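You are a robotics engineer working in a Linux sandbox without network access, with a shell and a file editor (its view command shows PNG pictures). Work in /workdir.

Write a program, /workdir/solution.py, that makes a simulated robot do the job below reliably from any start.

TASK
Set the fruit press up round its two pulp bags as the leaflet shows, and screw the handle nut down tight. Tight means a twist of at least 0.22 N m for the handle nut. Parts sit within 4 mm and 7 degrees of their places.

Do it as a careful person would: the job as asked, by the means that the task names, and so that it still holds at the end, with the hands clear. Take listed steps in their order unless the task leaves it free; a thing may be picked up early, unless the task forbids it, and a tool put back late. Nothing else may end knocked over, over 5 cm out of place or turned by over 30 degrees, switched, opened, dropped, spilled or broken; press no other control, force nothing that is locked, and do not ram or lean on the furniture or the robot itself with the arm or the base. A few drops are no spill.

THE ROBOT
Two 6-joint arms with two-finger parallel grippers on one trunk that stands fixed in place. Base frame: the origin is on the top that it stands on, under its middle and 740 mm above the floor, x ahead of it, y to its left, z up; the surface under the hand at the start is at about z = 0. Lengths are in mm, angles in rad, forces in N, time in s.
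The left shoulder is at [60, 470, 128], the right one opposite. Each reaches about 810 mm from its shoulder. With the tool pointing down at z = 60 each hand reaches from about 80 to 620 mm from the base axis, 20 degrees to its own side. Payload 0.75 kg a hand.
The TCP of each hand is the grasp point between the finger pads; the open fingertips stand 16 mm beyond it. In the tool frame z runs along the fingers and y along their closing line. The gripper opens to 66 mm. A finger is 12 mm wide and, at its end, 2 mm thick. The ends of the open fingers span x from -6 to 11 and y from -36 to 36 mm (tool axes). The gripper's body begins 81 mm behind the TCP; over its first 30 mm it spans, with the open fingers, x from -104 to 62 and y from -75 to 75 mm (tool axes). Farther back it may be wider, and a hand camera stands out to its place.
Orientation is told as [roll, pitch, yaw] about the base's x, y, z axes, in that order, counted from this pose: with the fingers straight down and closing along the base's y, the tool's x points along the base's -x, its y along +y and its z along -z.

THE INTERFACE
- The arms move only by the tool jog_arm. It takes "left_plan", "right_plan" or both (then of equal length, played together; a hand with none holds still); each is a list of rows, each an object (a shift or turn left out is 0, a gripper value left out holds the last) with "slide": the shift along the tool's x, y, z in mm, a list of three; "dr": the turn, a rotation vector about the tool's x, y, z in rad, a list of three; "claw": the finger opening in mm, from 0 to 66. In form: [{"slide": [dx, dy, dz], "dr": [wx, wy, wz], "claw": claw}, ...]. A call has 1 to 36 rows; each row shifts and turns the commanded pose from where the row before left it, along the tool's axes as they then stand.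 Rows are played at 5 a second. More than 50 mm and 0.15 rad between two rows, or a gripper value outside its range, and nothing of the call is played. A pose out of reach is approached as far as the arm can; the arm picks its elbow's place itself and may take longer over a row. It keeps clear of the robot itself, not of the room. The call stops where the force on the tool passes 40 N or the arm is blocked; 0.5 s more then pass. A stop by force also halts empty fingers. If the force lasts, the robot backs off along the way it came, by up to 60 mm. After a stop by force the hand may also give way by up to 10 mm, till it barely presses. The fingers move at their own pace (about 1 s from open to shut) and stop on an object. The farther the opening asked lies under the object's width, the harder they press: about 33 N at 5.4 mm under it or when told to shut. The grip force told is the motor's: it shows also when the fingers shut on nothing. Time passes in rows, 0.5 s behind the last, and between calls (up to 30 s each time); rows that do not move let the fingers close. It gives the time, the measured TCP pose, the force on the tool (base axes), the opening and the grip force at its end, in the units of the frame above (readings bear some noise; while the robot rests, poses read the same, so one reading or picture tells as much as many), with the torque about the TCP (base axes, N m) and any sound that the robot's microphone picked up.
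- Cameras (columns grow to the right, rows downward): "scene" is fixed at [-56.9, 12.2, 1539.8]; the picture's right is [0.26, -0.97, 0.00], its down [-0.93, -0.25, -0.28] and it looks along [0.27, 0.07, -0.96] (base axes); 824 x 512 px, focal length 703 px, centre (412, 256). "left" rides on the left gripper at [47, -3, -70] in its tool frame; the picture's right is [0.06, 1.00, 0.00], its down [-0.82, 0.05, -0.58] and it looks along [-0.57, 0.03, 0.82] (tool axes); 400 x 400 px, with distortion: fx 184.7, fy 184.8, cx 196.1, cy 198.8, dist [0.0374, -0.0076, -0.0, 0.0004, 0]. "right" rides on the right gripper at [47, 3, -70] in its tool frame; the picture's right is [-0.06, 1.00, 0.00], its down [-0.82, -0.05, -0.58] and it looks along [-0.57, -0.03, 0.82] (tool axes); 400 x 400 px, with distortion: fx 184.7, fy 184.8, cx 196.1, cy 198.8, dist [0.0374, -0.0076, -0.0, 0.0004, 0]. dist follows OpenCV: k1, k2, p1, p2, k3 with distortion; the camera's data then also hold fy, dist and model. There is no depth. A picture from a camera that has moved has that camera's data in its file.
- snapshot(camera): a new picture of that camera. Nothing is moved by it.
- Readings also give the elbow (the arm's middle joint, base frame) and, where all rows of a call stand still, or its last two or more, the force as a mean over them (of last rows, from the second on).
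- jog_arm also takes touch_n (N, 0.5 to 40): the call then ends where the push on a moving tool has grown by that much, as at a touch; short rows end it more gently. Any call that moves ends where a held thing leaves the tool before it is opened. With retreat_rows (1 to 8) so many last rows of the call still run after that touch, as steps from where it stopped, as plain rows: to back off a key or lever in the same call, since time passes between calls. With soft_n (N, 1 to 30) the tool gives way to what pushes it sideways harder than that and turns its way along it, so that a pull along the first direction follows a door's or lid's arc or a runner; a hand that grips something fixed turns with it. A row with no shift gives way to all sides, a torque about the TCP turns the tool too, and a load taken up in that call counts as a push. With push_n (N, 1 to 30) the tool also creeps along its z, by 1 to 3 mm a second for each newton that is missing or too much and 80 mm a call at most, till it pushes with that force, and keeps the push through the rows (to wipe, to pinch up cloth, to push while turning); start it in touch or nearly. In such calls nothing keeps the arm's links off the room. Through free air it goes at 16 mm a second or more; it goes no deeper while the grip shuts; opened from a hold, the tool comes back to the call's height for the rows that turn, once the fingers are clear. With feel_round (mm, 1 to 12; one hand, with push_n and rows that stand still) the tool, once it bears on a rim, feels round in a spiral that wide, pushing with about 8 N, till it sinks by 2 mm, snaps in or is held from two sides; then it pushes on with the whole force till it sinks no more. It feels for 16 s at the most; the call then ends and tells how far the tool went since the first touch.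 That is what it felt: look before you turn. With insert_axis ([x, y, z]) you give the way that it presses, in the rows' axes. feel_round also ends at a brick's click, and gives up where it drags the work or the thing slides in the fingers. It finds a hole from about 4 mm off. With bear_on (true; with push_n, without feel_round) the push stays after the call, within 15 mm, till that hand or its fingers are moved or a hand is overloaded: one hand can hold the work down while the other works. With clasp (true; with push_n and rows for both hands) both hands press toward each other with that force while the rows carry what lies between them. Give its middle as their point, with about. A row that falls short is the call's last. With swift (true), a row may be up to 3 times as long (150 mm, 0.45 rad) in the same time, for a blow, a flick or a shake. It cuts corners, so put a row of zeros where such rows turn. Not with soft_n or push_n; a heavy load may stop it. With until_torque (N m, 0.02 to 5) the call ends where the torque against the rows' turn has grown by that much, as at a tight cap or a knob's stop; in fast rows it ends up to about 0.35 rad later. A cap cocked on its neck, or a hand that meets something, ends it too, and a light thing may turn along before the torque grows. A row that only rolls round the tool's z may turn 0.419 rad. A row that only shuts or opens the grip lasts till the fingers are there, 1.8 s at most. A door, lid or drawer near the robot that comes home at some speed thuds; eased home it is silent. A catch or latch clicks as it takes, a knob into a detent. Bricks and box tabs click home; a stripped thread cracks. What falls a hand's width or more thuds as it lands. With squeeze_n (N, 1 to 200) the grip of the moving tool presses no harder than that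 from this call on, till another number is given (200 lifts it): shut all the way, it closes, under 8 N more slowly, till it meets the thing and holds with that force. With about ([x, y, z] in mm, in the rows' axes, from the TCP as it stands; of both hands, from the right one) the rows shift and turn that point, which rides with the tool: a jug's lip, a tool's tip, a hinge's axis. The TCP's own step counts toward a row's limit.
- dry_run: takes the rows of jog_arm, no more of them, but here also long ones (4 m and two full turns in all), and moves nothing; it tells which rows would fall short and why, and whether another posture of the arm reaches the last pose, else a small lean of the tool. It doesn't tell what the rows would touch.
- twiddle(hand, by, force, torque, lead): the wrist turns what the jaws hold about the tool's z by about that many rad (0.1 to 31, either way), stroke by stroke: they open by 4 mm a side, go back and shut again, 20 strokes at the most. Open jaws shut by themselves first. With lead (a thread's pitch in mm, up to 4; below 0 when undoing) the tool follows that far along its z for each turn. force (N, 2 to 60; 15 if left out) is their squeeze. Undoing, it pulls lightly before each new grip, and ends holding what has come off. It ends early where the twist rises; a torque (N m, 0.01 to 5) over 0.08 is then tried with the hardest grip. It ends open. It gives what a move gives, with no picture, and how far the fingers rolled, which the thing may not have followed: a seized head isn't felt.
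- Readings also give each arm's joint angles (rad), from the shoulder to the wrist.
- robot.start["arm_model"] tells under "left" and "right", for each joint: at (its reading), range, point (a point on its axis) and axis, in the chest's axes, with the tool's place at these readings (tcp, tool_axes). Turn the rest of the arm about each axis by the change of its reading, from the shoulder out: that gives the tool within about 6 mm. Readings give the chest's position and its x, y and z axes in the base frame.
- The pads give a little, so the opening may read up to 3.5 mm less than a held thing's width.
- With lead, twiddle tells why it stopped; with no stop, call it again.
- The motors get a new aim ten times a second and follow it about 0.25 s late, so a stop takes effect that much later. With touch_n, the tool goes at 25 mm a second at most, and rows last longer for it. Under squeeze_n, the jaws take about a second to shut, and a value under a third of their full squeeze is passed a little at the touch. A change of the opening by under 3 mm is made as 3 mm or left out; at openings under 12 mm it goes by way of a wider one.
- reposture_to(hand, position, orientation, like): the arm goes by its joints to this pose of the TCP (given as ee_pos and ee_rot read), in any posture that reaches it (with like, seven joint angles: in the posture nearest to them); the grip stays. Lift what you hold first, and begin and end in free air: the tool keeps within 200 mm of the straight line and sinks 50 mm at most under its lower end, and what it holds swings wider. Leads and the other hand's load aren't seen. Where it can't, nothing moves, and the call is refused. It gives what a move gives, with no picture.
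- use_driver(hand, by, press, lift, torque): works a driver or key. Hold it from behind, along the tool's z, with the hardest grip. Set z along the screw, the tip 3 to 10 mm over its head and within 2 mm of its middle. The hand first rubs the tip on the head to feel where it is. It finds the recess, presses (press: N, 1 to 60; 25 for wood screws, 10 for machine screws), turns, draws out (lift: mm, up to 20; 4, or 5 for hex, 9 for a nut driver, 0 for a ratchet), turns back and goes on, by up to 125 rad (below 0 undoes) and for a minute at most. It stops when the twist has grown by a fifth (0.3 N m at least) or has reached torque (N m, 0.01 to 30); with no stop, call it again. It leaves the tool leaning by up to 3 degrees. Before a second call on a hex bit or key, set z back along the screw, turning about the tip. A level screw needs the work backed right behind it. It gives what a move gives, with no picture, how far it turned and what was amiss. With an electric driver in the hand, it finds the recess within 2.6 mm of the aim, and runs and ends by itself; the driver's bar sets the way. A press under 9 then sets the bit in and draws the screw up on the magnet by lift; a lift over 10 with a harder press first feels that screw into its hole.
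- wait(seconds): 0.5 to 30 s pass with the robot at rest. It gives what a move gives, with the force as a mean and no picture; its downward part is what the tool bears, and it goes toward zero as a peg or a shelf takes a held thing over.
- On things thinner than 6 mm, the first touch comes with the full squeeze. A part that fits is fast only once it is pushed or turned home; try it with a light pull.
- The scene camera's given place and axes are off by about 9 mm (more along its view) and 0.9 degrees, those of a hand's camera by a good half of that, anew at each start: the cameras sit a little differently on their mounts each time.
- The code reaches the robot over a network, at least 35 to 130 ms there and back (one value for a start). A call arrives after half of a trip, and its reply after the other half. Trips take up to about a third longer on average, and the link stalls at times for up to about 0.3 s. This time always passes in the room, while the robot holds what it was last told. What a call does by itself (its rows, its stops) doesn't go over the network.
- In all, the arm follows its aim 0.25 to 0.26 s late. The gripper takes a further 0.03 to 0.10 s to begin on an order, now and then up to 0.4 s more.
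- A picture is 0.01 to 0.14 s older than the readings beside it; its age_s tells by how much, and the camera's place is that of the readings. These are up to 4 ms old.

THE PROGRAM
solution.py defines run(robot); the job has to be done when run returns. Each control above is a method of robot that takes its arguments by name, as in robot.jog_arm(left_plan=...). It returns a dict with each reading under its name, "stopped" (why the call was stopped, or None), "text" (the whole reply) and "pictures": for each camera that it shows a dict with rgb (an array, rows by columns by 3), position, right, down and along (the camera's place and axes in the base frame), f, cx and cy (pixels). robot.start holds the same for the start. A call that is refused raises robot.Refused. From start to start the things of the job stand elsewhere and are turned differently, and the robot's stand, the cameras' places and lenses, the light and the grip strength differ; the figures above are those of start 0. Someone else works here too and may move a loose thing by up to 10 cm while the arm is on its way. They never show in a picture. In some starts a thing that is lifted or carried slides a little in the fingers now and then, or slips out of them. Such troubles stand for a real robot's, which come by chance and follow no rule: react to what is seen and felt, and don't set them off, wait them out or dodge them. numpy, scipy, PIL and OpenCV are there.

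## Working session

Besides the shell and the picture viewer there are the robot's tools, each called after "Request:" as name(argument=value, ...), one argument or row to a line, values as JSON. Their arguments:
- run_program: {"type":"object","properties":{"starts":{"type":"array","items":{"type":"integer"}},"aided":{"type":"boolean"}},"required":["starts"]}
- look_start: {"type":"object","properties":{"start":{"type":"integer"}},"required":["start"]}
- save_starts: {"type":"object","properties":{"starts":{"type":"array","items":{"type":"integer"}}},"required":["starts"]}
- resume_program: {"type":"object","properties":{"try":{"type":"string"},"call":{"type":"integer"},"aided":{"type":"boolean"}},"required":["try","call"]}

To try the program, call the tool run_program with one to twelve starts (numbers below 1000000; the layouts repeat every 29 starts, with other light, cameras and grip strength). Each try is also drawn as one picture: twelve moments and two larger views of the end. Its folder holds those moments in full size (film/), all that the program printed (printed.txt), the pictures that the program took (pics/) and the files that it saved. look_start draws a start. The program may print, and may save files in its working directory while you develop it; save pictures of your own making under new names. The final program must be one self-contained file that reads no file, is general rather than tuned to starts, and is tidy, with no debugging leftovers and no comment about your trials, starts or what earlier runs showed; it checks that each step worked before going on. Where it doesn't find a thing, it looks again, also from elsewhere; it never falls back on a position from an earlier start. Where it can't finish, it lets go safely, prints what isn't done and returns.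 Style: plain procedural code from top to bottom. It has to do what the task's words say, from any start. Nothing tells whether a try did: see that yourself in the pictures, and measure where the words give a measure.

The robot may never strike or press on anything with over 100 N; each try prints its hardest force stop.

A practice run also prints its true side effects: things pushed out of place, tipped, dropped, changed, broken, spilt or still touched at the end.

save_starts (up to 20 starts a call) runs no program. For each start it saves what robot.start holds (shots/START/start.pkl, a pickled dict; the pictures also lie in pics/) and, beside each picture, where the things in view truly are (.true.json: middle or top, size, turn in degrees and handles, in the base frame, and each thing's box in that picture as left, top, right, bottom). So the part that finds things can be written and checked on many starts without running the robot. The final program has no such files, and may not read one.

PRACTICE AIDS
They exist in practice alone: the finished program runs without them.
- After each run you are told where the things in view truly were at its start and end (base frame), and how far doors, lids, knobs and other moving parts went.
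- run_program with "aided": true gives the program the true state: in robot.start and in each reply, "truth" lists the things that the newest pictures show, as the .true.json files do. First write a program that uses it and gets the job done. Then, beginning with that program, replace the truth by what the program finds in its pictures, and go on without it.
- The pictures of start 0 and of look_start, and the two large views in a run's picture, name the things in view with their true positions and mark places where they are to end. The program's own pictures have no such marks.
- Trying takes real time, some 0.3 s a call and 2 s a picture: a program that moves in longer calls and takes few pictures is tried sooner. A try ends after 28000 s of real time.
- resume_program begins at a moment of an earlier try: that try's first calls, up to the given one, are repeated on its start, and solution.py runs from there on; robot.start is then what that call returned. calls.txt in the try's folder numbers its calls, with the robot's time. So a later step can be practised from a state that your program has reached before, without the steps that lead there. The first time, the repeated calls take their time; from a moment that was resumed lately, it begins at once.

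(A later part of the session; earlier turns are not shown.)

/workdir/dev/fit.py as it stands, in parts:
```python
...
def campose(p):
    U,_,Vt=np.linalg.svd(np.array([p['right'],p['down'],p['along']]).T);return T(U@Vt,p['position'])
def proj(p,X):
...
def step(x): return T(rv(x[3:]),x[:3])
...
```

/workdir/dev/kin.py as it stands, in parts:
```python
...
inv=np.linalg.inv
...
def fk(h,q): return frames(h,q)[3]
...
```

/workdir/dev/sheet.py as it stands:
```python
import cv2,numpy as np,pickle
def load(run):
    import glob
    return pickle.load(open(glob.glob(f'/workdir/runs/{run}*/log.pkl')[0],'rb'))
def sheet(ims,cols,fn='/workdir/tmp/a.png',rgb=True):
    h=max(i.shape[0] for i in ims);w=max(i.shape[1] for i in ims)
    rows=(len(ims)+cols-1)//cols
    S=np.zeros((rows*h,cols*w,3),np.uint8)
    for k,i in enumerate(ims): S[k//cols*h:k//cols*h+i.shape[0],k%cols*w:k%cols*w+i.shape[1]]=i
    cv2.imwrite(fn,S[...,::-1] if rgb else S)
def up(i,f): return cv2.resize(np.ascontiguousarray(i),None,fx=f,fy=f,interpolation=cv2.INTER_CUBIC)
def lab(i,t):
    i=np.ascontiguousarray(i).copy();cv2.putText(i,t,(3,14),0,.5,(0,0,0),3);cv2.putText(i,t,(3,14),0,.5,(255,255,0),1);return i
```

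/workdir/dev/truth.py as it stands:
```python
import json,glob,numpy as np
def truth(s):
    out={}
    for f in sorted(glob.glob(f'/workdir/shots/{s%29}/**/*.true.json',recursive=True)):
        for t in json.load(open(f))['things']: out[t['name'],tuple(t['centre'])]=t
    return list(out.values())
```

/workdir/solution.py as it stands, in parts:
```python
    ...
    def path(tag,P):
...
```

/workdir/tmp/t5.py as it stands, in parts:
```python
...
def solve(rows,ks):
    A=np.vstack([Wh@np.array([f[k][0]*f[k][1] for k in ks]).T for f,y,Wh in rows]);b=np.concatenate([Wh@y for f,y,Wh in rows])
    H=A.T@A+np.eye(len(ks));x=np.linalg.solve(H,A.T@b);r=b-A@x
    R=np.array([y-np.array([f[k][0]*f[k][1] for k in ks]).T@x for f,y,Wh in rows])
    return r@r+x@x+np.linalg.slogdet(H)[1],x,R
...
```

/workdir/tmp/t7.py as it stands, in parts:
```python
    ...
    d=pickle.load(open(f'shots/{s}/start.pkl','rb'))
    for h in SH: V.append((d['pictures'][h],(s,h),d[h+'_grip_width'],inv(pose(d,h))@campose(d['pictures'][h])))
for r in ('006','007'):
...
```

```bash
cd /workdir
mkdir -p src && cat > src/10_geometry.py <<'E'
"""Builds the fruit press round its two pulp bags and screws the handle nut down.

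The hand cameras find the parts and calibrate both arms on them. Each part is then looked at,
picked up, measured in the fingers, lowered to its place and looked at again.
Lengths are in mm and angles in rad; a pose is a 4 x 4 matrix in the base frame.
"""
from types import SimpleNamespace as Record

import cv2
import numpy as np
from numpy.linalg import inv, norm
from scipy.linalg import block_diag
from scipy.spatial import cKDTree
from scipy.spatial.transform import Rotation

DEG = np.pi / 180
X, Y, Z = 0, 1, 2


# ---------------------------------------------------------------- poses

def turn(axis, angle):
    """Rotation about a coordinate axis; an array of angles gives an array of poses."""
    angle = np.asarray(angle, float)
    pose = np.tile(np.eye(4), angle.shape + (1, 1))
    i, j = (axis + 1) % 3, (axis + 2) % 3
    pose[..., i, i] = pose[..., j, j] = np.cos(angle)
    pose[..., j, i] = np.sin(angle)
    pose[..., i, j] = -np.sin(angle)
    return pose


def shift(x=0.0, y=0.0, z=0.0):
    offset = np.stack(np.broadcast_arrays(x, y, z), -1)
    pose = np.tile(np.eye(4), offset.shape[:-1] + (1, 1))
    pose[..., :3, 3] = offset
    return pose


def apply(pose, points):
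    return points @ pose[..., :3, :3].swapaxes(-1, -2) + pose[..., None, :3, 3]


def step_pose(step):
    """Pose from a shift and a rotation vector."""
    pose = shift(*step[:3])
    pose[:3, :3] = cv2.Rodrigues(np.array(step[3:], float))[0]
    return pose


def pose_step(pose):
    return np.r_[pose[:3, 3], Rotation.from_matrix(pose[:3, :3]).as_rotvec()]


def twists(pose):
    """Turns a small step in the pose's own axes into a twist about the base's origin."""
    rotation = pose[:3, :3]
    matrix = block_diag(rotation, rotation)
    matrix[:3, 3:] = np.cross(pose[:3, 3], rotation.T).T
    return matrix


def heading(pose):
    return np.arctan2(pose[Y, X], pose[X, X])


def wrap(angle):
    return (angle + np.pi) % (2 * np.pi) - np.pi


def unit(vectors):
    return vectors / (norm(vectors, axis=-1, keepdims=True) + 1e-12)


def spread(x, y, z, roll, pitch, yaw):
    """Uncertainty of a pose in its own axes, from mm and degrees."""
    return np.diag([x, y, z, roll * DEG, pitch * DEG, yaw * DEG])


E
cat > src/20_arms.py <<'E'
# ---------------------------------------------------------------- the arms' geometry

UPPER_ARM, FOREARM, WRIST_TO_TCP = (59.55, 300.0), 300.0, 199.8
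JOINT_LOW = np.array([-2.6, -1.6, 0.6, -2.95, 0.27, -2.95])
JOINT_HIGH = np.array([2.6, 1.15, 2.9, 2.95, 2.1, 2.95])
FINGERS_DOWN = turn(Y, np.pi)
FLANGE = turn(Y, np.pi / 2)
WIDE_OPEN = 66.0


def links(arm, joints):
    """Poses of the upper arm, the forearm, the wrist and the tool."""
    q = np.moveaxis(joints, -1, 0)
    upper = shift(*arm.shoulder) @ turn(Z, arm.sense * q[0]) @ turn(Y, q[1])
    fore = upper @ shift(UPPER_ARM[0], 0, UPPER_ARM[1]) @ turn(Y, q[2] - np.pi / 2)
    wrist = fore @ shift(FOREARM) @ turn(X, arm.sense * q[3]) @ turn(Y, q[4])
    tool = wrist @ shift(WRIST_TO_TCP) @ turn(X, arm.sense * q[5]) @ FLANGE
    return upper, fore, wrist, tool


def solve_joints(arm, tool):
    """Joint angles with the elbow up and the wrist bent forward; nan when out of reach."""
    wrist = tool[..., :3, 3] - WRIST_TO_TCP * tool[..., :3, Z] - arm.shoulder
    upper, crank = np.hypot(*UPPER_ARM), np.arctan2(*UPPER_ARM)
    cosine = ((wrist ** 2).sum(-1) - upper ** 2 - FOREARM ** 2) / (2 * upper * FOREARM)
    bend = np.arccos(np.where(abs(cosine) <= 1, cosine, np.nan))
    waist = np.arctan2(wrist[..., Y], wrist[..., X])
    shoulder = (np.arctan2(norm(wrist[..., :2], axis=-1), wrist[..., Z]) - crank
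                - np.arctan2(FOREARM * np.sin(bend), upper + FOREARM * np.cos(bend)))
    rest = turn(Y, np.pi / 2 - shoulder - bend - crank) @ turn(Z, -waist) @ tool @ FLANGE.T
    return np.stack([arm.sense * waist, shoulder, bend + crank,
                     arm.sense * np.arctan2(rest[..., Y, X], -rest[..., Z, X]),
                     np.arccos(np.clip(rest[..., X, X], -1, 1)),
                     arm.sense * np.arctan2(rest[..., X, Y], rest[..., X, Z])], -1)


def joint_twists(arm, joints):
    upper, fore, wrist, _ = links(arm, joints)
    axes = np.array([[0, 0, arm.sense], upper[:3, Y], fore[:3, Y], arm.sense * fore[:3, X],
                     wrist[:3, Y], arm.sense * wrist[:3, X]])
    points = np.array([link[:3, 3] for link in (upper, upper, fore, wrist, wrist, wrist)])
    return np.c_[np.cross(points, axes), axes].T


def tool_pose(arm, joints):
    """Where the tool truly is when the motors read these angles."""
    return links(arm, joints + arm.offsets)[3]


def reach(arm, tool):
    """Motor angles that truly put the tool at this pose; nan where the joints can't."""
    joints = solve_joints(arm, tool) - arm.offsets
    within = ((joints >= JOINT_LOW) & (joints <= JOINT_HIGH)).all(-1, keepdims=True)
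    return np.where(within, joints, np.nan)


def leaning(azimuth, tilt, roll=0.0):
    """A tool that points along the azimuth, tilted from straight down; camera below at roll 0."""
    return turn(Z, azimuth) @ turn(Y, -np.asarray(tilt)) @ FINGERS_DOWN @ turn(Z, roll)


def finger_section(z):
    """Lowest x, highest x and thickness of a finger at this z of the tool."""
    stations = [-81, -62, -42, -25, 16]
    return (np.interp(z, stations, [-31, -31, -23, -15.5, -1]),
            np.interp(z, stations, [31, 31, 23, 17.3, 9.1]),
            np.interp(z, stations, [27, 27, 27, 19, 1.5]))


def corners(xs, ys, zs):
    return np.array([(x, y, z) for x in xs for y in ys for z in zs], float)


HAND_BOXES = [((-32, 32), (-75, 75), (-112, -81)), ((-30, 30), (-35, 35), (-175, -112)),
              ((44, 62), (-12, 12), (-86, -62)), ((-110, -60), (-21, 21), (-135, -95)),
              ((-60, -30), (-15, 15), (-140, -110))]


def arm_pieces(arm, joints, opening):
    """The arm as convex pieces, each given by its corners in the base frame."""
    upper, fore, _, tool = links(arm, joints + arm.offsets)
    pieces = [corners(*box) for box in HAND_BOXES]
    for side in (1, -1):
        for span in ((16, -4), (-4, -25), (-25, -58)):
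            sections = [(z, *finger_section(z)) for z in span]
            pieces.append(np.vstack([
                corners((low, high), side * (opening / 2 + np.array([0, thick])), [z])
                for z, low, high, thick in sections]))
    return [apply(tool, piece) for piece in pieces] + [
        apply(fore, corners((-30, 330), (-36, 36), (-28, 28))),
        apply(upper, corners((-30, 70), (-45, 45), (0, 330))),
        apply(shift(*arm.shoulder), corners((-100, 100), (-100, 100), (-128, 20)))]


E
cat > src/30_parts.py <<'E'
# ---------------------------------------------------------------- the shapes of the things

def outline(points, z):
    return np.c_[np.array(points, float), np.full(len(points), float(z))]


def circle(radius, z, count=24, centre=(0, 0), start=0.0):
    angles = start + np.arange(count) * 2 * np.pi / count
    return outline(radius * np.c_[np.cos(angles), np.sin(angles)] + centre, z)


def oblong(half_x, half_y, z, centre=(0, 0)):
    return outline(np.array([[1, 1], [-1, 1], [-1, -1], [1, -1]]) * (half_x, half_y) + centre, z)


def arc(radius, half_angle, count):
    angles = np.linspace(-half_angle, half_angle, count)
    return radius * np.c_[np.cos(angles), np.sin(angles)]


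def loft(rings, hollow=False):
    """Vertices and triangles of the solid through these rings; a hollow one closes on itself."""
    count, levels = len(rings[0]), len(rings)
    here, ahead = np.arange(count), np.roll(np.arange(count), -1)
    faces = []
    for level in range(levels if hollow else levels - 1):
        low, high = level * count, (level + 1) % levels * count
        faces += [np.c_[low + here, low + ahead, high + ahead],
                  np.c_[low + here, high + ahead, high + here]]
    if not hollow:
        hub, top = np.full(count, levels * count), (levels - 1) * count
        faces += [np.c_[hub, ahead, here], np.c_[hub + 1, top + here, top + ahead]]
        rings = list(rings) + [rings[0].mean(0), rings[-1].mean(0)]
    return np.vstack(rings), np.vstack(faces)


def lathe(profile, count=24, centre=(0, 0), hollow=False, start=0.0):
    return loft([circle(radius, z, count, centre, start) for radius, z in profile], hollow)


def box(half_x, half_y, low, high, centre=(0, 0)):
    return loft([oblong(half_x, half_y, z, centre) for z in (low, high)])


def moved(pose, solid):
    return apply(pose, solid[0]), solid[1]


def rod(start, end, radius):
    """A round bar between two points of the x-z plane."""
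    run = np.subtract(end, start)
    return moved(shift(start[0], 0, start[1]) @ turn(Y, np.arctan2(*run)),
                 lathe([(radius, 0), (radius, norm(run))], 10))


def skin_points(triangles, spacing):
    """Points all over the triangles, about so far apart."""
    points = []
    for triangle in triangles:
        sides = norm(np.roll(triangle, 1, 0) - np.roll(triangle, 2, 0), axis=1)
        apex, first, second = np.roll(triangle, -sides.argmin(), 0)
        across = np.linspace(first, second, int(2 * sides.min() / spacing) + 2)
        along = np.linspace(0, 1, int(2 * sides.max() / spacing) + 2)[:, None, None]
        points.append((apex + along * (across - apex)).reshape(-1, 3))
    points = np.vstack(points)
    cells = np.round(points / spacing).astype(int) @ [1 << 24, 1 << 12, 1]
    return points[np.unique(cells, return_index=True)[1]]


def make_shape(colour, solids, marks=(), crease=0.85, spacing=2.5):
    """Faces, edges and skin of a thing; marks are outlines drawn on faces that look up."""
    triangles, edges = [], []
    for vertices, faces in solids:
        corner = vertices[faces]
        normals = unit(np.cross(corner[:, 1] - corner[:, 0], corner[:, 2] - corner[:, 0]))
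        ends = np.vstack([faces[:, [0, 1]], faces[:, [1, 2]], faces[:, [2, 0]]])
        order = np.argsort(ends.min(1) * len(vertices) + ends.max(1), kind="stable")
        one, other = normals[order[0::2] % len(faces)], normals[order[1::2] % len(faces)]
        edge = np.concatenate([vertices[ends[order[0::2]]], one[:, None], other[:, None]], 1)
        edges.append(edge[(one * other).sum(1) < 0.9999])
        triangles.append(corner)
    for mark in marks:
        up = np.tile([0, 0, 1.0], (len(mark), 1))
        edges.append(np.stack([mark, np.roll(mark, -1, 0), up, up], 1))
    triangles, edges = np.vstack(triangles), np.vstack(edges)
    bend = (edges[:, 2] * edges[:, 3]).sum(1)
    skin = skin_points(triangles, spacing)
    low, high = triangles.min((0, 1)), triangles.max((0, 1))
    return Record(colour=colour, triangles=triangles, edges=edges, drawn=bend > 0.9999,
                  sharp=(bend < crease) | (bend > 0.9999), skin=skin, low=low, high=high,
                  middle=(low + high) / 2, radius=norm(skin - (low + high) / 2, axis=1).max())


def base_shape():
    solids = [lathe([(104.7, 39.3), (113, 67.3), (107.9, 67.3), (99.9, 48.6)], 48),
              lathe([(7.1, 56), (7.1, 245), (4.9, 253)], 12), box(9.4, 20.3, 48.6, 56),
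              rod((-105, 44.5), (-132, 39), 6.8)]
    for leg in turn(Z, np.arange(3) * 120 * DEG):
        solids += [moved(leg, lathe([(16.3, 0), (16.3, 5.2)], 16, (114, 0))),
                   moved(leg, rod((114.7, 6), (89.4, 42), 9))]
    return make_shape("red", solids, crease=0.75)


def floor_shape():
    octagon = [(apothem / np.cos(np.pi / 8), z)
               for apothem, z in ((59.5, 6), (58, 21.8), (55.35, 21.8), (55.35, 6))]
    wedge = loft([outline([(63.7, -tip), (74.4, -heel), (74.4, heel), (63.7, tip)], z)
                  for tip, heel, z in ((3.07, 7.35, 6), (1.44, 5.83, 21.75))])
    solids = [lathe([(80, 0), (80, 24), (76, 24), (73.55, 6)], 48),
              lathe(octagon, 8, hollow=True, start=np.pi / 8)]
    solids += [moved(turn(Z, (k + 0.5) * np.pi / 4), wedge) for k in range(8)]
    solids += [box(8.6, 15.2, 6, 16.5, (0, y)) for y in (-38.7, 38.7)]
    return make_shape("grey", solids, [oblong(10.4, 20.6, 6.02)])


def stave_shape():
    return make_shape("wood", [loft([
        outline(np.r_[arc(radius, np.arcsin(21 / radius), 7), [(60, 21), (60, -21)]] - (66.5, 0), z)
        for radius, z in ((73, 0), (73, 94), (69.2, 94.01), (69.2, 112), (66, 120))])])


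def bag_shape():
    return make_shape("purple", [loft([
        outline(arc(radius, np.arccos(flat / radius), 15) - (31, 0), z)
        for radius, flat, z in ((49.8, 12, 0), (52.4, 11.1, 7), (51.3, 11.1, 87.8),
                                (47.6, 12.2, 91.7))])], crease=-2)


def hoop_shape():
    ring = lathe([(73, 0), (73, 18), (69.5, 18), (69.5, 0)], 48, hollow=True)
    return make_shape("dark", [ring] + [box(5.5, 11, 0.5, 17, (0, y)) for y in (-83, 83)])


def board_shape():
    rim = arc(58.5, np.arccos(0.84 / 58.5), 19)
    stations = [0, 6, 12, 18]
    notch = np.c_[np.interp(range(19), stations, [0.84, 9.6, 9.6, 0.84]),
                  np.interp(range(19), stations, [-9.8, -9.8, 9.8, 9.8])]
    slab = loft([np.array([(*inner, 0), (*inner, 15.6), (*outer, 15.6), (*outer, 0)])
                 for inner, outer in zip(notch, rim)])
    pegs = [lathe([(5, 15.6), (5, 35.4), (3, 40)], 12, (24, y)) for y in (-26.2, 26.2)]
    return make_shape("wood", [moved(shift(-29.5), solid) for solid in [slab] + pegs], crease=0.8)


def block_shape():
    return make_shape("wood", [box(41, 12, 0, 34)],
                      [circle(6, 34.01, 16, (x, 0)) for x in (-24, 24)])


def plate_shape():
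    return make_shape("green", [box(19.75, 51, 0, 22.5)], [circle(9.1, 22.51, 16)])


def washer_shape():
    return make_shape("brass", [lathe([(20.2, 0), (20.2, 11.5), (8.9, 11.5), (8.9, 0)], hollow=True)])


def nut_shape():
    solids = [lathe([(18, 0), (18, 35.5), (8.5, 35.5), (8.5, 0)], hollow=True)]
    ball = [(9.4 * np.sin(a), 17.5 - 9.4 * np.cos(a)) for a in np.linspace(0.2, np.pi - 0.2, 7)]
    for side in (1, -1):
        solids += [rod((side * 15, 17.5), (side * 57, 17.5), 5), lathe(ball, 12, (side * 57, 0))]
    return make_shape("red", solids, crease=0.6)


def rack_shape():
    return make_shape("wood", [box(45, 145, 0, 40)], spacing=4)


def leaflet_shape():
    return make_shape("grey", [moved(turn(Y, 32 * DEG), box(1, 210, 0, 297))], spacing=6)


def make_shapes():
    return {"base": base_shape(), "floor": floor_shape(), "bag": bag_shape(),
            "stave": stave_shape(), "hoop": hoop_shape(), "board": board_shape(),
            "block": block_shape(), "plate": plate_shape(), "washer": washer_shape(),
            "nut": nut_shape(), "rack": rack_shape(), "leaflet": leaflet_shape()}


E
cat > dev/build.py <<'E'
import glob,sys
def source(): return ''.join(open(f).read() for f in sorted(glob.glob('/workdir/src/*.py'))).rstrip()+'\n'
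def load():
    import types
    open('/workdir/tmp/prog.py','w').write(source());sys.path.insert(0,'/workdir/tmp')
    import prog;return prog
if __name__=='__main__': open('/workdir/solution.py','w').write(source())
E
cat > dev/P.py <<'E'
import os;os.environ['OPENBLAS_NUM_THREADS']='1'
import sys,pickle,time,glob;sys.path.insert(0,'/workdir/dev')
import build;prog=build.load()
from prog import *
from sheet import sheet,up,lab
from truth import truth
np.set_printoptions(precision=2,suppress=True,linewidth=200)
E
python - <<'E'
import sys;sys.path.insert(0,'dev')
from P import *
t=time.time();S=make_shapes();print(time.time()-t)
for k,s in S.items():
    tr=s.triangles;print(k,len(tr),len(s.edges),len(s.skin),'vol',int(np.einsum('ij,ij',tr[:,0],np.cross(tr[:,1],tr[:,2]))/6e3))
import kin
q=np.array([.3,.1,1.2,.4,1.,-.7])
for h,s in (('left',-1),('right',1)):
    a=Record(shoulder=np.array([60,-470*s,128.]),sense=s,offsets=np.zeros(6))
    print(abs(links(a,q)[3]-kin.fk(h,q)).max(),reach(a,tool_pose(a,q[None])),abs(leaning(.3,.5)-kin.tool(.3,.5,(0,0,0))).max())
    J=joint_twists(a,q);print(abs(np.array([twists(links(a,q)[3])@pose_step(inv(links(a,q)[3])@links(a,q+e*1e-6)[3])*1e6 for e in np.eye(6)]).T-J).max())
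L=pickle.load(open('runs/009_start21/log.pkl','rb'))
sheet([lab(l['pic']['rgb'],str(i)) for i,l in enumerate(L) if l['tag']=='survey'][:20],5)
E
```

```text
0.2002546787261963
base 824 624 23186 vol 490
floor 608 460 13704 vol 209
bag 120 125 4923 vol 277
stave 90 69 2218 vol 55
hoop 416 312 4020 vol 36
board 296 219 2705 vol 82
block 16 44 1818 vol 66
plate 16 28 2290 vol 90
washer 192 144 768 vol 11
nut 608 516 2266 vol 40
rack 16 12 5050 vol 1044
leaflet 16 12 5720 vol 249
5.551115123125783e-17 [[ 0.3  0.1  1.2  0.4  1.  -0.7]] 1.1102230246251565e-16
0.00025017914299496624
5.551115123125783e-17 [[ 0.3  0.1  1.2  0.4  1.  -0.7]] 1.1102230246251565e-16
0.00025017914299496624
```

View /workdir/tmp/a.png

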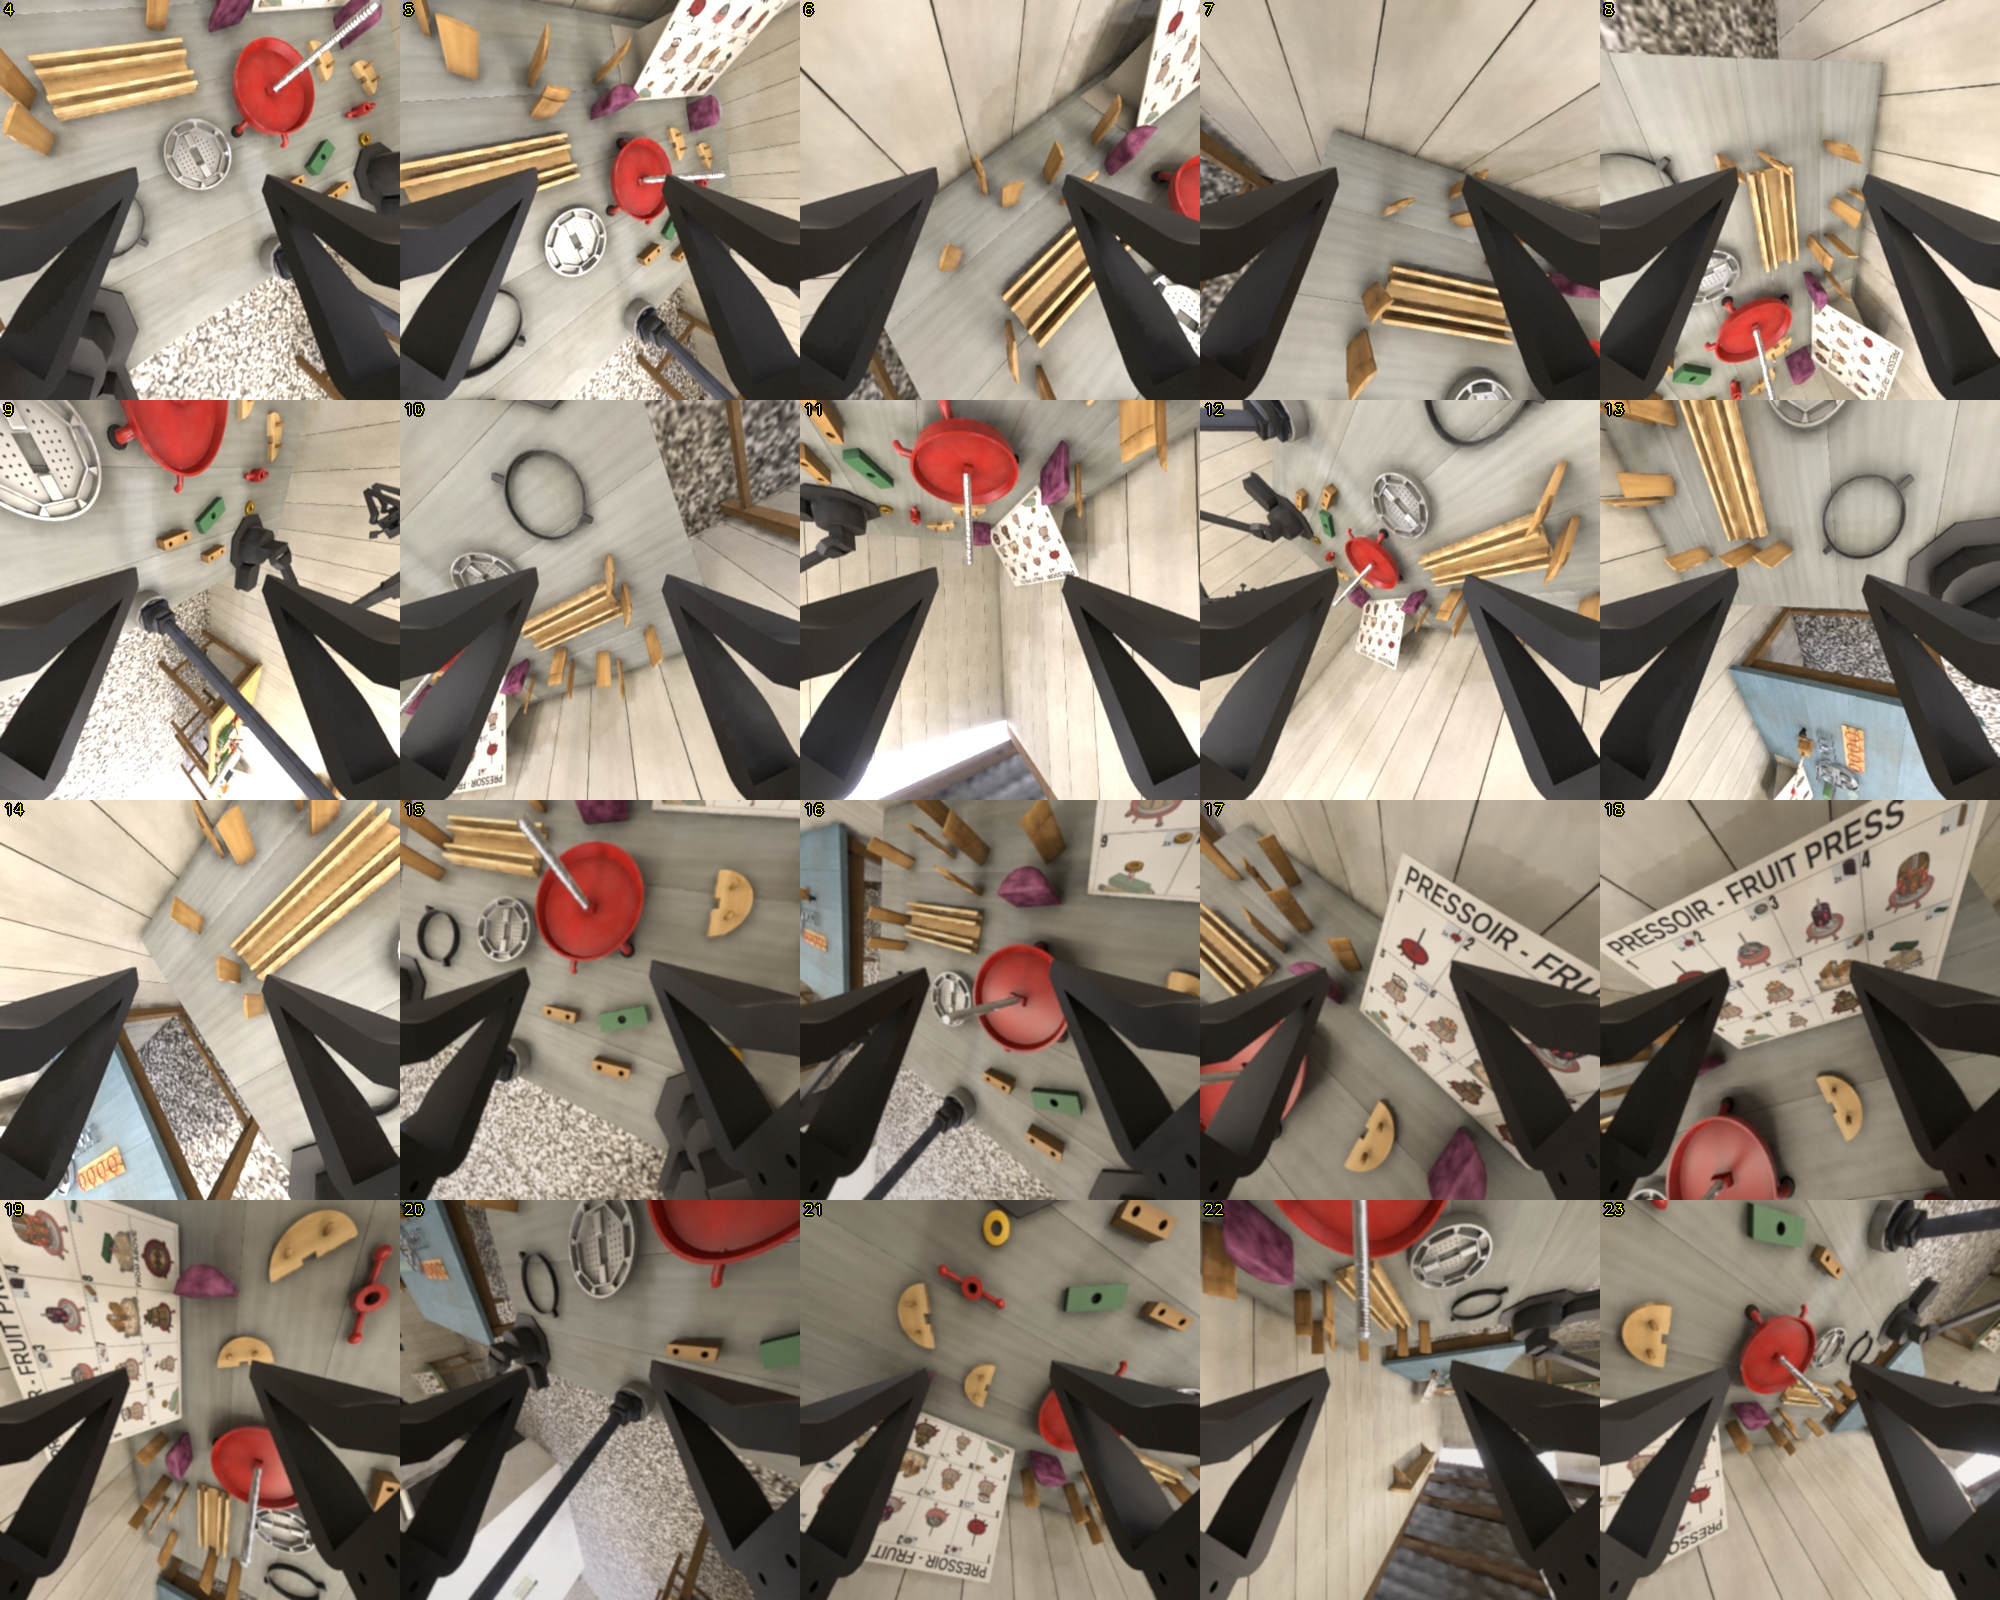

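```bash
cd /workdir && cat > src/40_vision.py <<'E'
# ---------------------------------------------------------------- pictures

# Hue (degrees), hue tolerance and the least and most saturation, in log(R/G), log(B/G).
TINTS = {"red": (-5, 22, 0.25, 9), "purple": (42, 26, 0.25, 9), "green": (-150, 45, 0.15, 9),
         "wood": (-64, 20, 0.28, 1.25), "brass": (-76, 14, 1.05, 9)}
ARM_PLAY = spread(1.0, 1.0, 1.0, 0.25, 0.25, 0.25)


def ramp(value, width):
    return np.clip(0.5 + value / width, 0, 1)


def likeness(colours, rgb, white):
    """How well pixels match each named colour, from 0 to 1; white is the bare table's colour."""
    level = (rgb + 6) / (white + 6)
    red, blue = np.log(level[..., 0] / level[..., 1]), np.log(level[..., 2] / level[..., 1])
    hue, strength = np.arctan2(blue, red), np.hypot(red, blue)
    matches = []
    for colour in colours:
        if colour in TINTS:
            middle, tolerance, least, most = TINTS[colour]
            matches.append(ramp(tolerance - abs(wrap(hue - middle * DEG)) / DEG, 12)
                           * ramp(strength - least, least * 0.7) * ramp(most - strength, 0.4))
        else:
            plain = ramp(0.3 - strength, 0.2)
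            matches.append(plain * ramp(0.62 - level[..., 1], 0.25) if colour == "dark" else plain)
    return matches


def camera_pose(picture):
    pose = shift(*picture["position"])
    axes = np.array([picture["right"], picture["down"], picture["along"]]).T
    pose[:3, :3] = Rotation.from_matrix(axes).as_matrix()
    return pose


def project(lens, points):
    """Pixels of points given in the camera's frame."""
    depth = np.maximum(points[..., Z], 1)
    x, y = points[..., X] / depth, points[..., Y] / depth
    square = np.minimum(x * x + y * y, 3)
    gain = 1 + square * (lens.k1 + square * lens.k2)
    return np.stack([x * gain * lens.fx + lens.cx, y * gain * lens.fy + lens.cy], -1)


def sample(image, pixels):
    pixels = pixels.astype(np.float32)
    return cv2.remap(image, pixels[..., 0], pixels[..., 1], cv2.INTER_LINEAR,
                     borderMode=cv2.BORDER_REPLICATE)


def in_sight(view, points):
    """Pixels of points in the camera's frame, and which are in the picture, clear of the robot."""
    pixels = project(view.lens, points)
    height, width = view.near.shape
    inside = ((pixels[..., 0] > 3) & (pixels[..., 0] < width - 4)
              & (pixels[..., 1] > 3) & (pixels[..., 1] < height - 4) & (points[..., Z] > 8))
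    index = np.where(inside[..., None], pixels + 0.5, 0).astype(int)
    return pixels, inside & (points[..., Z] < view.near[index[..., 1], index[..., 0]])


def robot_depth(w, view, size):
    """For each pixel, the depth from which the robot itself is in the way."""
    near = np.full(size, 5000, np.int16)
    pieces = [(piece, arm is view.arm) for arm in w.arms
              for piece in arm_pieces(arm, arm.joints, arm.opening)]
    seen = [(apply(inv(view.pose), piece), own) for piece, own in pieces]
    for points, own in sorted(seen, key=lambda item: -item[0][:, Z].min()):
        if points[:, Z].min() > 3:
            chords = np.linspace(points[:, None], points[None], 5).reshape(-1, 3)
            hull = cv2.convexHull(np.clip(project(view.lens, chords), -2000, 2000).astype(np.int32))
            depth = int(points[:, Z].min())
            cv2.fillConvexPoly(near, hull, depth)
            cv2.polylines(near, [hull], True, depth, 5 if own else 3)
    return near


def make_view(w, arm, picture):
    joints = solve_joints(arm, camera_pose(picture) @ inv(arm.told_mount))
    view = Record(arm=arm, lens=arm.lens, joints=joints, rgb=np.asarray(picture["rgb"], np.uint8),
                  pose=tool_pose(arm, joints) @ arm.mount)
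    view.near = robot_depth(w, view, view.rgb.shape[:2])
    view.white = table_colour(w, view)
    return view


def table_colour(w, view):
    """The colour of the bare table in this picture."""
    spots = np.stack(np.meshgrid(np.arange(20, 760, 10.0), np.arange(-520, 520, 10.0), 0.0), -1)
    pixels, clear = in_sight(view, apply(inv(view.pose), spots.reshape(-1, 3)))
    rgb = view.rgb[tuple(pixels[clear].astype(int).T[::-1])].astype(np.float32)
    rgb = rgb[likeness(["grey"], rgb, view.arm.white)[0] > 0.5]
    return np.median(rgb, 0) if len(rgb) > 100 else view.arm.white


def mount_from_fingers(arm, rgb, opening):
    """Where the camera truly sits on the hand, from the outline of the fingers in its picture."""
    sides = [((9.07, 1.44, 15.77), (17.26, 19.04, -25), 1, np.linspace(0.06, 0.8, 14)),
             ((-0.96, 0.04, 15.77), (-15.49, 4.02, -25), -1, np.linspace(0.06, 0.8, 14)),
             ((9.07, 0.04, 15.77), (-0.96, 0.04, 15.77), -1, np.linspace(0.25, 0.75, 4))]
    points, runs = [], []
    for finger in (1, -1):
        for start, end, sense, shares in sides:
            start, end = (np.array([start, end]) + (0, opening / 2, 0)) * (1, finger, 1)
            points += [start + share * (end - start) for share in shares]
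            runs += [sense * finger * unit(end - start)] * len(shares)
    points, ahead = (apply(inv(arm.told_mount), np.add(points, k * np.array(runs))) for k in (0, 1))
    across = unit(project(arm.lens, ahead) - project(arm.lens, points))[:, ::-1] * (-1, 1)
    bright = cv2.GaussianBlur(np.asarray(rgb, np.float32).max(2), (0, 0), 0.8)
    offset = np.zeros(3)
    for pitch, count, gap, ceiling in ((1.2, 13, 2, 110), (0.4, 4, 1, 255), (0.1, 4, 1, 255)):
        trials = offset + pitch * corners(*[range(-count, count + 1)] * 3)
        pixels = project(arm.lens, points - trials[:, None])
        image = np.minimum(bright, ceiling)
        contrast = sample(image, pixels - gap * across) - sample(image, pixels + gap * across)
        offset = trials[contrast.mean(1).argmax()]
    return arm.told_mount @ shift(*offset)


# ---------------------------------------------------------------- fitting shapes to pictures

def covered(points, triangles):
    """Which points lie behind one of the triangles, all in the camera's frame."""
    a, b, c = triangles.astype(np.float32).swapaxes(0, 1)
    normal = np.cross(b - a, c - a)
    height = (normal * a).sum(1)
    a, b, c, normal, height = (part[height < 0] for part in (a, b, c, normal, height))
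    points = (points - 0.8 * unit(points)).astype(np.float32)
    hit = points @ normal.T < height
    for u, v in ((a, b), (b, c), (c, a)):
        hit &= points @ np.cross(u, v).T <= 0
    return hit.any(1)


def unhidden(view, points, scene):
    """Which points, in the camera's frame, neither the robot nor a thing of the scene hides."""
    clear = in_sight(view, points)[1]
    rays, to_camera = unit(points), inv(view.pose)
    for thing in scene:
        seen = to_camera @ thing.pose
        middle = apply(seen, thing.shape.middle)[0]
        close = clear & (middle @ middle - (rays @ middle) ** 2 < thing.shape.radius ** 2)
        if close.any():
            clear[close] = ~covered(points[close], apply(seen, thing.shape.triangles))
    return clear


def edge_points(view, thing, scene):
    """Points on the thing's edges that the view should show, in the thing's own frame."""
    seen = inv(view.pose) @ thing.pose
    start, end, one, other = thing.shape.edges.swapaxes(0, 1)
    toward = inv(seen)[:3, 3] - start
    front, also = (toward * one).sum(1) > 0, (toward * other).sum(1) > 0
    chosen = np.flatnonzero((front != also) | (thing.shape.sharp & front & also))
    a, b = (project(view.lens, apply(seen, ends[chosen])) for ends in (start, end))
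    lengths = np.minimum(norm(a - b, axis=1), 400) / 3
    marks = np.arange(0.5, lengths.sum())
    slot = np.searchsorted(np.cumsum(lengths), marks)
    edge = chosen[slot]
    run = (end - start)[edge]
    points = end[edge] - run * ((np.cumsum(lengths)[slot] - marks) / lengths[slot])[:, None]
    outward = (np.cross(run, toward[edge]) * (one + other)[edge]).sum(1)
    run = unit(run) * np.where(outward < 0, 1, -1)[:, None]
    clear = unhidden(view, apply(seen, points), scene)
    return Record(view=view, thing=thing, points=points[clear], runs=run[clear],
                  outline=(front != also)[edge][clear], drawn=thing.shape.drawn[edge][clear])


def find_edges(pair, image, span):
    """Looks for edges up to span pixels to either side of where the pair's points should be."""
    view, seen = pair.view, inv(pair.view.pose) @ pair.thing.pose
    points = apply(seen, pair.points)
    pixels = project(view.lens, points)
    along = unit(project(view.lens, apply(seen, pair.points + 0.05 * pair.runs)) - pixels)
    across = along[:, ::-1] * (-1, 1)
    pitch = 1.0 if span > 4 else 0.5
    offsets = np.arange(-span - 3, span + 3.01, pitch)
    line = pixels[:, None] + offsets[:, None] * across[:, None]
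    profile = sum(sample(image, line + k * along[:, None]) for k in (-1.2, 0, 1.2)) / 3
    match = likeness([pair.thing.shape.colour], profile, view.white)[0]
    far, close = int(2 / pitch), int(1 / pitch)
    slope = norm(profile[:, 2:] - profile[:, :-2], axis=2) / (3.46 * pitch)
    index = np.arange(far + close, len(offsets) - far - close)
    before, peak, after = slope[:, index - 2], slope[:, index - 1], slope[:, index]
    inner, outer = match[:, index - far], match[:, index + far]
    fitting = np.where(pair.outline[:, None], inner * (1 - 0.3 * outer), 0.7 * inner * outer)
    fitting = np.where(pair.drawn[:, None], 0.7 * np.maximum(inner, outer), fitting)
    worth = (peak > before) * (peak >= after) * ramp(peak - 5, 7) * (0.1 + 0.9 * fitting)
    place = offsets[index] + pitch * (before - after) / np.minimum(
        2 * (before + after) - 4 * peak, -1e-6)
    best = np.argsort(-worth, 1)[:, :5]
    pair.offsets, pair.worth = (np.take_along_axis(part, best, 1) for part in (place, worth))
    gradient = np.stack([((project(view.lens, points + 0.01 * axis) - pixels) * across).sum(1)
                         for axis in np.eye(3)], 1) @ view.pose[:3, :3].T * 100
    pair.rates = np.c_[gradient, np.cross(apply(view.pose, points), gradient)]
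    pair.noise = np.hypot(0.45, 0.3 * norm(gradient, axis=1))


def calibration_twists(view):
    """How one standard error of each joint offset and of the mount would move the camera."""
    arm = view.arm
    return np.c_[joint_twists(arm, view.joints + arm.offsets) * np.array([1.5, 1, 1, 3, 3, 3]) * DEG,
                 twists(view.pose @ inv(arm.mount)) @ spread(0.3, 0.3, 0.3, 0.4, 0.4, 0.4)]


def adjust(views, things, scene, spans, carrier=None, free_views=True, calibrate=False):
    """Moves views and things, each within its doubt, till their edges lie on the pictures' edges.

    A held thing moves with the carrier's view. Each thing is told its support: the share of its
    edge points that found an edge. Returns the unknowns, in standard errors, by their owners.
    """
    causes = {id(view): {id(view): twists(view.pose @ inv(view.arm.mount)) @ ARM_PLAY}
              if free_views else {} for view in views}
    if calibrate:
        for view in views:
            causes[id(view)][view.arm.name] = calibration_twists(view)
    for thing in things:
        causes[id(thing)] = {id(thing): twists(thing.pose) @ thing.doubt}
        if thing.held:
            causes[id(thing)].update(causes[id(carrier)])
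    widths = {key: block.shape[1] for cause in causes.values() for key, block in cause.items()}
    slots = {key: slice(end - widths[key], end)
             for key, end in zip(widths, np.cumsum(list(widths.values())))}
    size = sum(widths.values())
    basis = {owner: np.zeros((6, size)) for owner in causes}
    for owner, cause in causes.items():
        for key, block in cause.items():
            basis[owner][:, slots[key]] = block
    origins = [(item, item.pose) for item in views + things]
    pairs = [edge_points(view, thing, scene) for view in views for thing in things]
    pairs = [pair for pair in pairs if len(pair.points) >= 6]
    unknowns, information = np.zeros(size), np.eye(size)
    for span in spans:
        for view in views:
            own = [pair for pair in pairs if pair.view is view]
            image = cv2.GaussianBlur(view.rgb.astype(np.float32), (0, 0), 0.7) if own else None
            for pair in own:
                find_edges(pair, image, span)
        before = unknowns
        for blur in np.geomspace(span / 2, max(span / 5, 0.5), 4):
            information, pull = np.eye(size), -unknowns
            for pair in pairs:
                lever = basis[id(pair.thing)] - basis[id(pair.view)]
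                used = np.flatnonzero(lever.any(0))
                miss = pair.offsets - (pair.rates @ (lever @ (unknowns - before)))[:, None]
                votes = pair.worth * np.exp(-0.5 * (miss / np.maximum(blur, pair.noise)[:, None]) ** 2)
                total = votes.sum(1)
                weight = min(1, 80 / len(total)) / (total + 0.3) / np.maximum(blur, pair.noise) ** 2
                stiffness = pair.rates.T @ (pair.rates * (weight * total)[:, None])
                information[np.ix_(used, used)] += lever[:, used].T @ stiffness @ lever[:, used]
                pull += lever.T @ (pair.rates.T @ (weight * (votes * miss).sum(1)))
                pair.support = np.minimum(votes.max(1) / 0.5, 1)
            unknowns = unknowns + np.linalg.solve(information, pull)
        for item, origin in origins:
            item.pose = origin @ step_pose(np.linalg.solve(twists(origin), basis[id(item)] @ unknowns))
    for item, _ in origins:
        support = np.concatenate([[0]] + [pair.support for pair in pairs
                                          if item is pair.thing or item is pair.view])
        item.support, item.points_seen = support.mean(), len(support) - 1
    return Record(unknowns=unknowns, slots=slots, covariance=inv(information), pairs=pairs)


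E
cat > src/50_search.py <<'E'
# ---------------------------------------------------------------- searching the table

CELL = 4.0
LEVELS = np.array([5, 13, 21, 31, 44, 60, 82, 108.0])
CHANNELS = ["red", "purple", "green", "wood", "brass", "dark", "grey"]
WHOLE_TABLE = ((30, 830), (-720, 740))


def colour_volume(views, area):
    """For each cell above the table and each colour, the share of the views that see it there."""
    xs, ys = (np.arange(*side, CELL) for side in area)
    cells = np.stack(np.meshgrid(xs, ys, LEVELS, indexing="ij"), -1).astype(np.float32)
    cells = cells.reshape(len(xs), -1, 3)
    votes = np.zeros((len(CHANNELS),) + cells.shape[:2], np.float32)
    total = np.zeros(cells.shape[:2], np.float32)
    for view in views:
        image = cv2.GaussianBlur(view.rgb.astype(np.float32), (0, 0), 0.7)
        maps = likeness(CHANNELS, image, view.white)
        contrast = cv2.morphologyEx(image[..., 1], cv2.MORPH_GRADIENT, np.ones((5, 5)))
        maps[-1] = maps[-1] * ramp(contrast / view.white[1] - 0.2, 0.25)
        points = apply(inv(view.pose).astype(np.float32), cells)
        pixels, clear = in_sight(view, points)
        weight = clear * np.clip((800 - norm(points, axis=-1)) / 400, 0, 1)
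        total += weight
        for channel, colour_map in zip(votes, maps):
            channel += weight * sample(colour_map.astype(np.float32), pixels)
    shares = (votes / (total + 0.15)).reshape(len(CHANNELS), len(xs), len(ys), -1)
    return Record(xs=xs, ys=ys, shares=dict(zip(CHANNELS, shares)))


E
cat > dev/surv.py <<'E'
from P import *
def world(L):
    w=Record(shapes=make_shapes(),things=[],arms=[])
    for l,(name,s) in zip(L,(('left',-1),('right',1))):
        p=l['pic'];r=l['r']
        arm=Record(name=name,sense=s,shoulder=np.array([60,-470.*s,128]),offsets=np.zeros(6),opening=66.,lens=Record(fx=p['f'],fy=p['fy'],cx=p['cx'],cy=p['cy'],k1=p['dist'][0],k2=p['dist'][1]))
        arm.told_mount=inv(rp(r,name))@camera_pose(p);arm.mount=mount_from_fingers(arm,p['rgb'],r[name+'_grip_width'])
        rgb=p['rgb'][:150].reshape(-1,3).astype(np.float32);arm.white=np.median(rgb[likeness(['grey'],rgb,np.array([128,120,108.]))[0]>.3],0)
        w.arms.append(arm)
    return w
def rp(r,h):
    M=shift(*r[h+'_ee_pos']);M[:3,:3]=Rotation.from_euler('xyz',r[h+'_ee_rot']).as_matrix();return M@FINGERS_DOWN
def views(w,L,tags=('survey',)):
    V=[]
    for l in L:
        if l['tag'] in tags and l['cam']!='scene':
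            for a in w.arms: a.joints=solve_joints(a,rp(l['r'],a.name));a.opening=l['r'][a.name+'_grip_width']
            V.append(make_view(w,w.arms[l['cam']=='right'],l['pic']))
    return V
def draw(v,things,f=2,box=None,mask=True):
    im=v.rgb.copy()
    if mask: im[...,2][v.near<4000]=np.minimum(im[...,2][v.near<4000].astype(int)+50,255)
    x0,y0,x1,y1=box or (0,0,400,400);im=up(im[y0:y1,x0:x1],f)
    for t in things:
        p=edge_points(v,t,things)
        for u in project(v.lens,apply(inv(v.pose)@t.pose,p.points)): cv2.circle(im,tuple(np.round(((u-[x0,y0]+.5)*f-.5)*8).astype(int)),6,(0,255,255),-1,cv2.LINE_AA,3)
    return im
E
python - <<'E'
import sys;sys.path.insert(0,'dev')
from surv import *
ims=[]
for s in (21,9):
    L=pickle.load(open(f'runs/009_start{s}/log.pkl','rb'));t=time.time();w=world(L);print(time.time()-t,[((inv(a.told_mount)@a.mount)[:3,3],a.white) for a in w.arms])
    t=time.time();V=views(w,L);print(time.time()-t,np.array([v.white for v in V]).astype(int).tolist())
    t=time.time();vol=colour_volume(V,WHOLE_TABLE);print(time.time()-t)
    ims+=[draw(V[i],[],1) for i in (0,5,11,19)]
    for k in (1,5): ims.append(np.dstack([vol.shares[c][::-1,::-1,k]*255 for c in ('red','wood','grey')]).astype(np.uint8))
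sheet(ims,6)
E
```

```text
0.4443061351776123 [(array([-2. , -3.8, -2. ]), array([151., 142., 131.], dtype=float32)), (array([ 4.3,  1.3, -4.6]), array([136., 129., 112.], dtype=float32))]
0.07563495635986328 [[178, 171, 154], [181, 173, 156], [167, 160, 145], [164, 157, 145], [180, 172, 155], [183, 175, 159], [178, 172, 157], [171, 163, 145], [181, 171, 154], [180, 174, 159], [199, 192, 176], [152, 142, 124], [149, 139, 122], [143, 134, 115], [139, 130, 113], [146, 137, 118], [134, 128, 113], [133, 126, 108], [155, 144, 125], [156, 146, 127], [139, 131, 113], [125, 116, 101]]
1.4155018329620361
0.3391380310058594 [(array([-1.8,  2.9,  2.6]), array([147., 142., 131.], dtype=float32)), (array([1.4, 7.3, 8. ]), array([139., 142., 126.], dtype=float32))]
0.08122897148132324 [[145, 139, 124], [156, 149, 134], [165, 159, 142], [160, 156, 141], [165, 157, 140], [160, 154, 136], [172, 166, 150], [141, 135, 120], [166, 159, 141], [172, 166, 150], [153, 147, 133], [152, 155, 141], [167, 170, 156], [157, 160, 146], [156, 158, 143], [155, 157, 143], [128, 130, 119], [145, 147, 134], [154, 156, 145], [162, 163, 149], [144, 147, 131], [129, 131, 117]]
1.413792610168457
```

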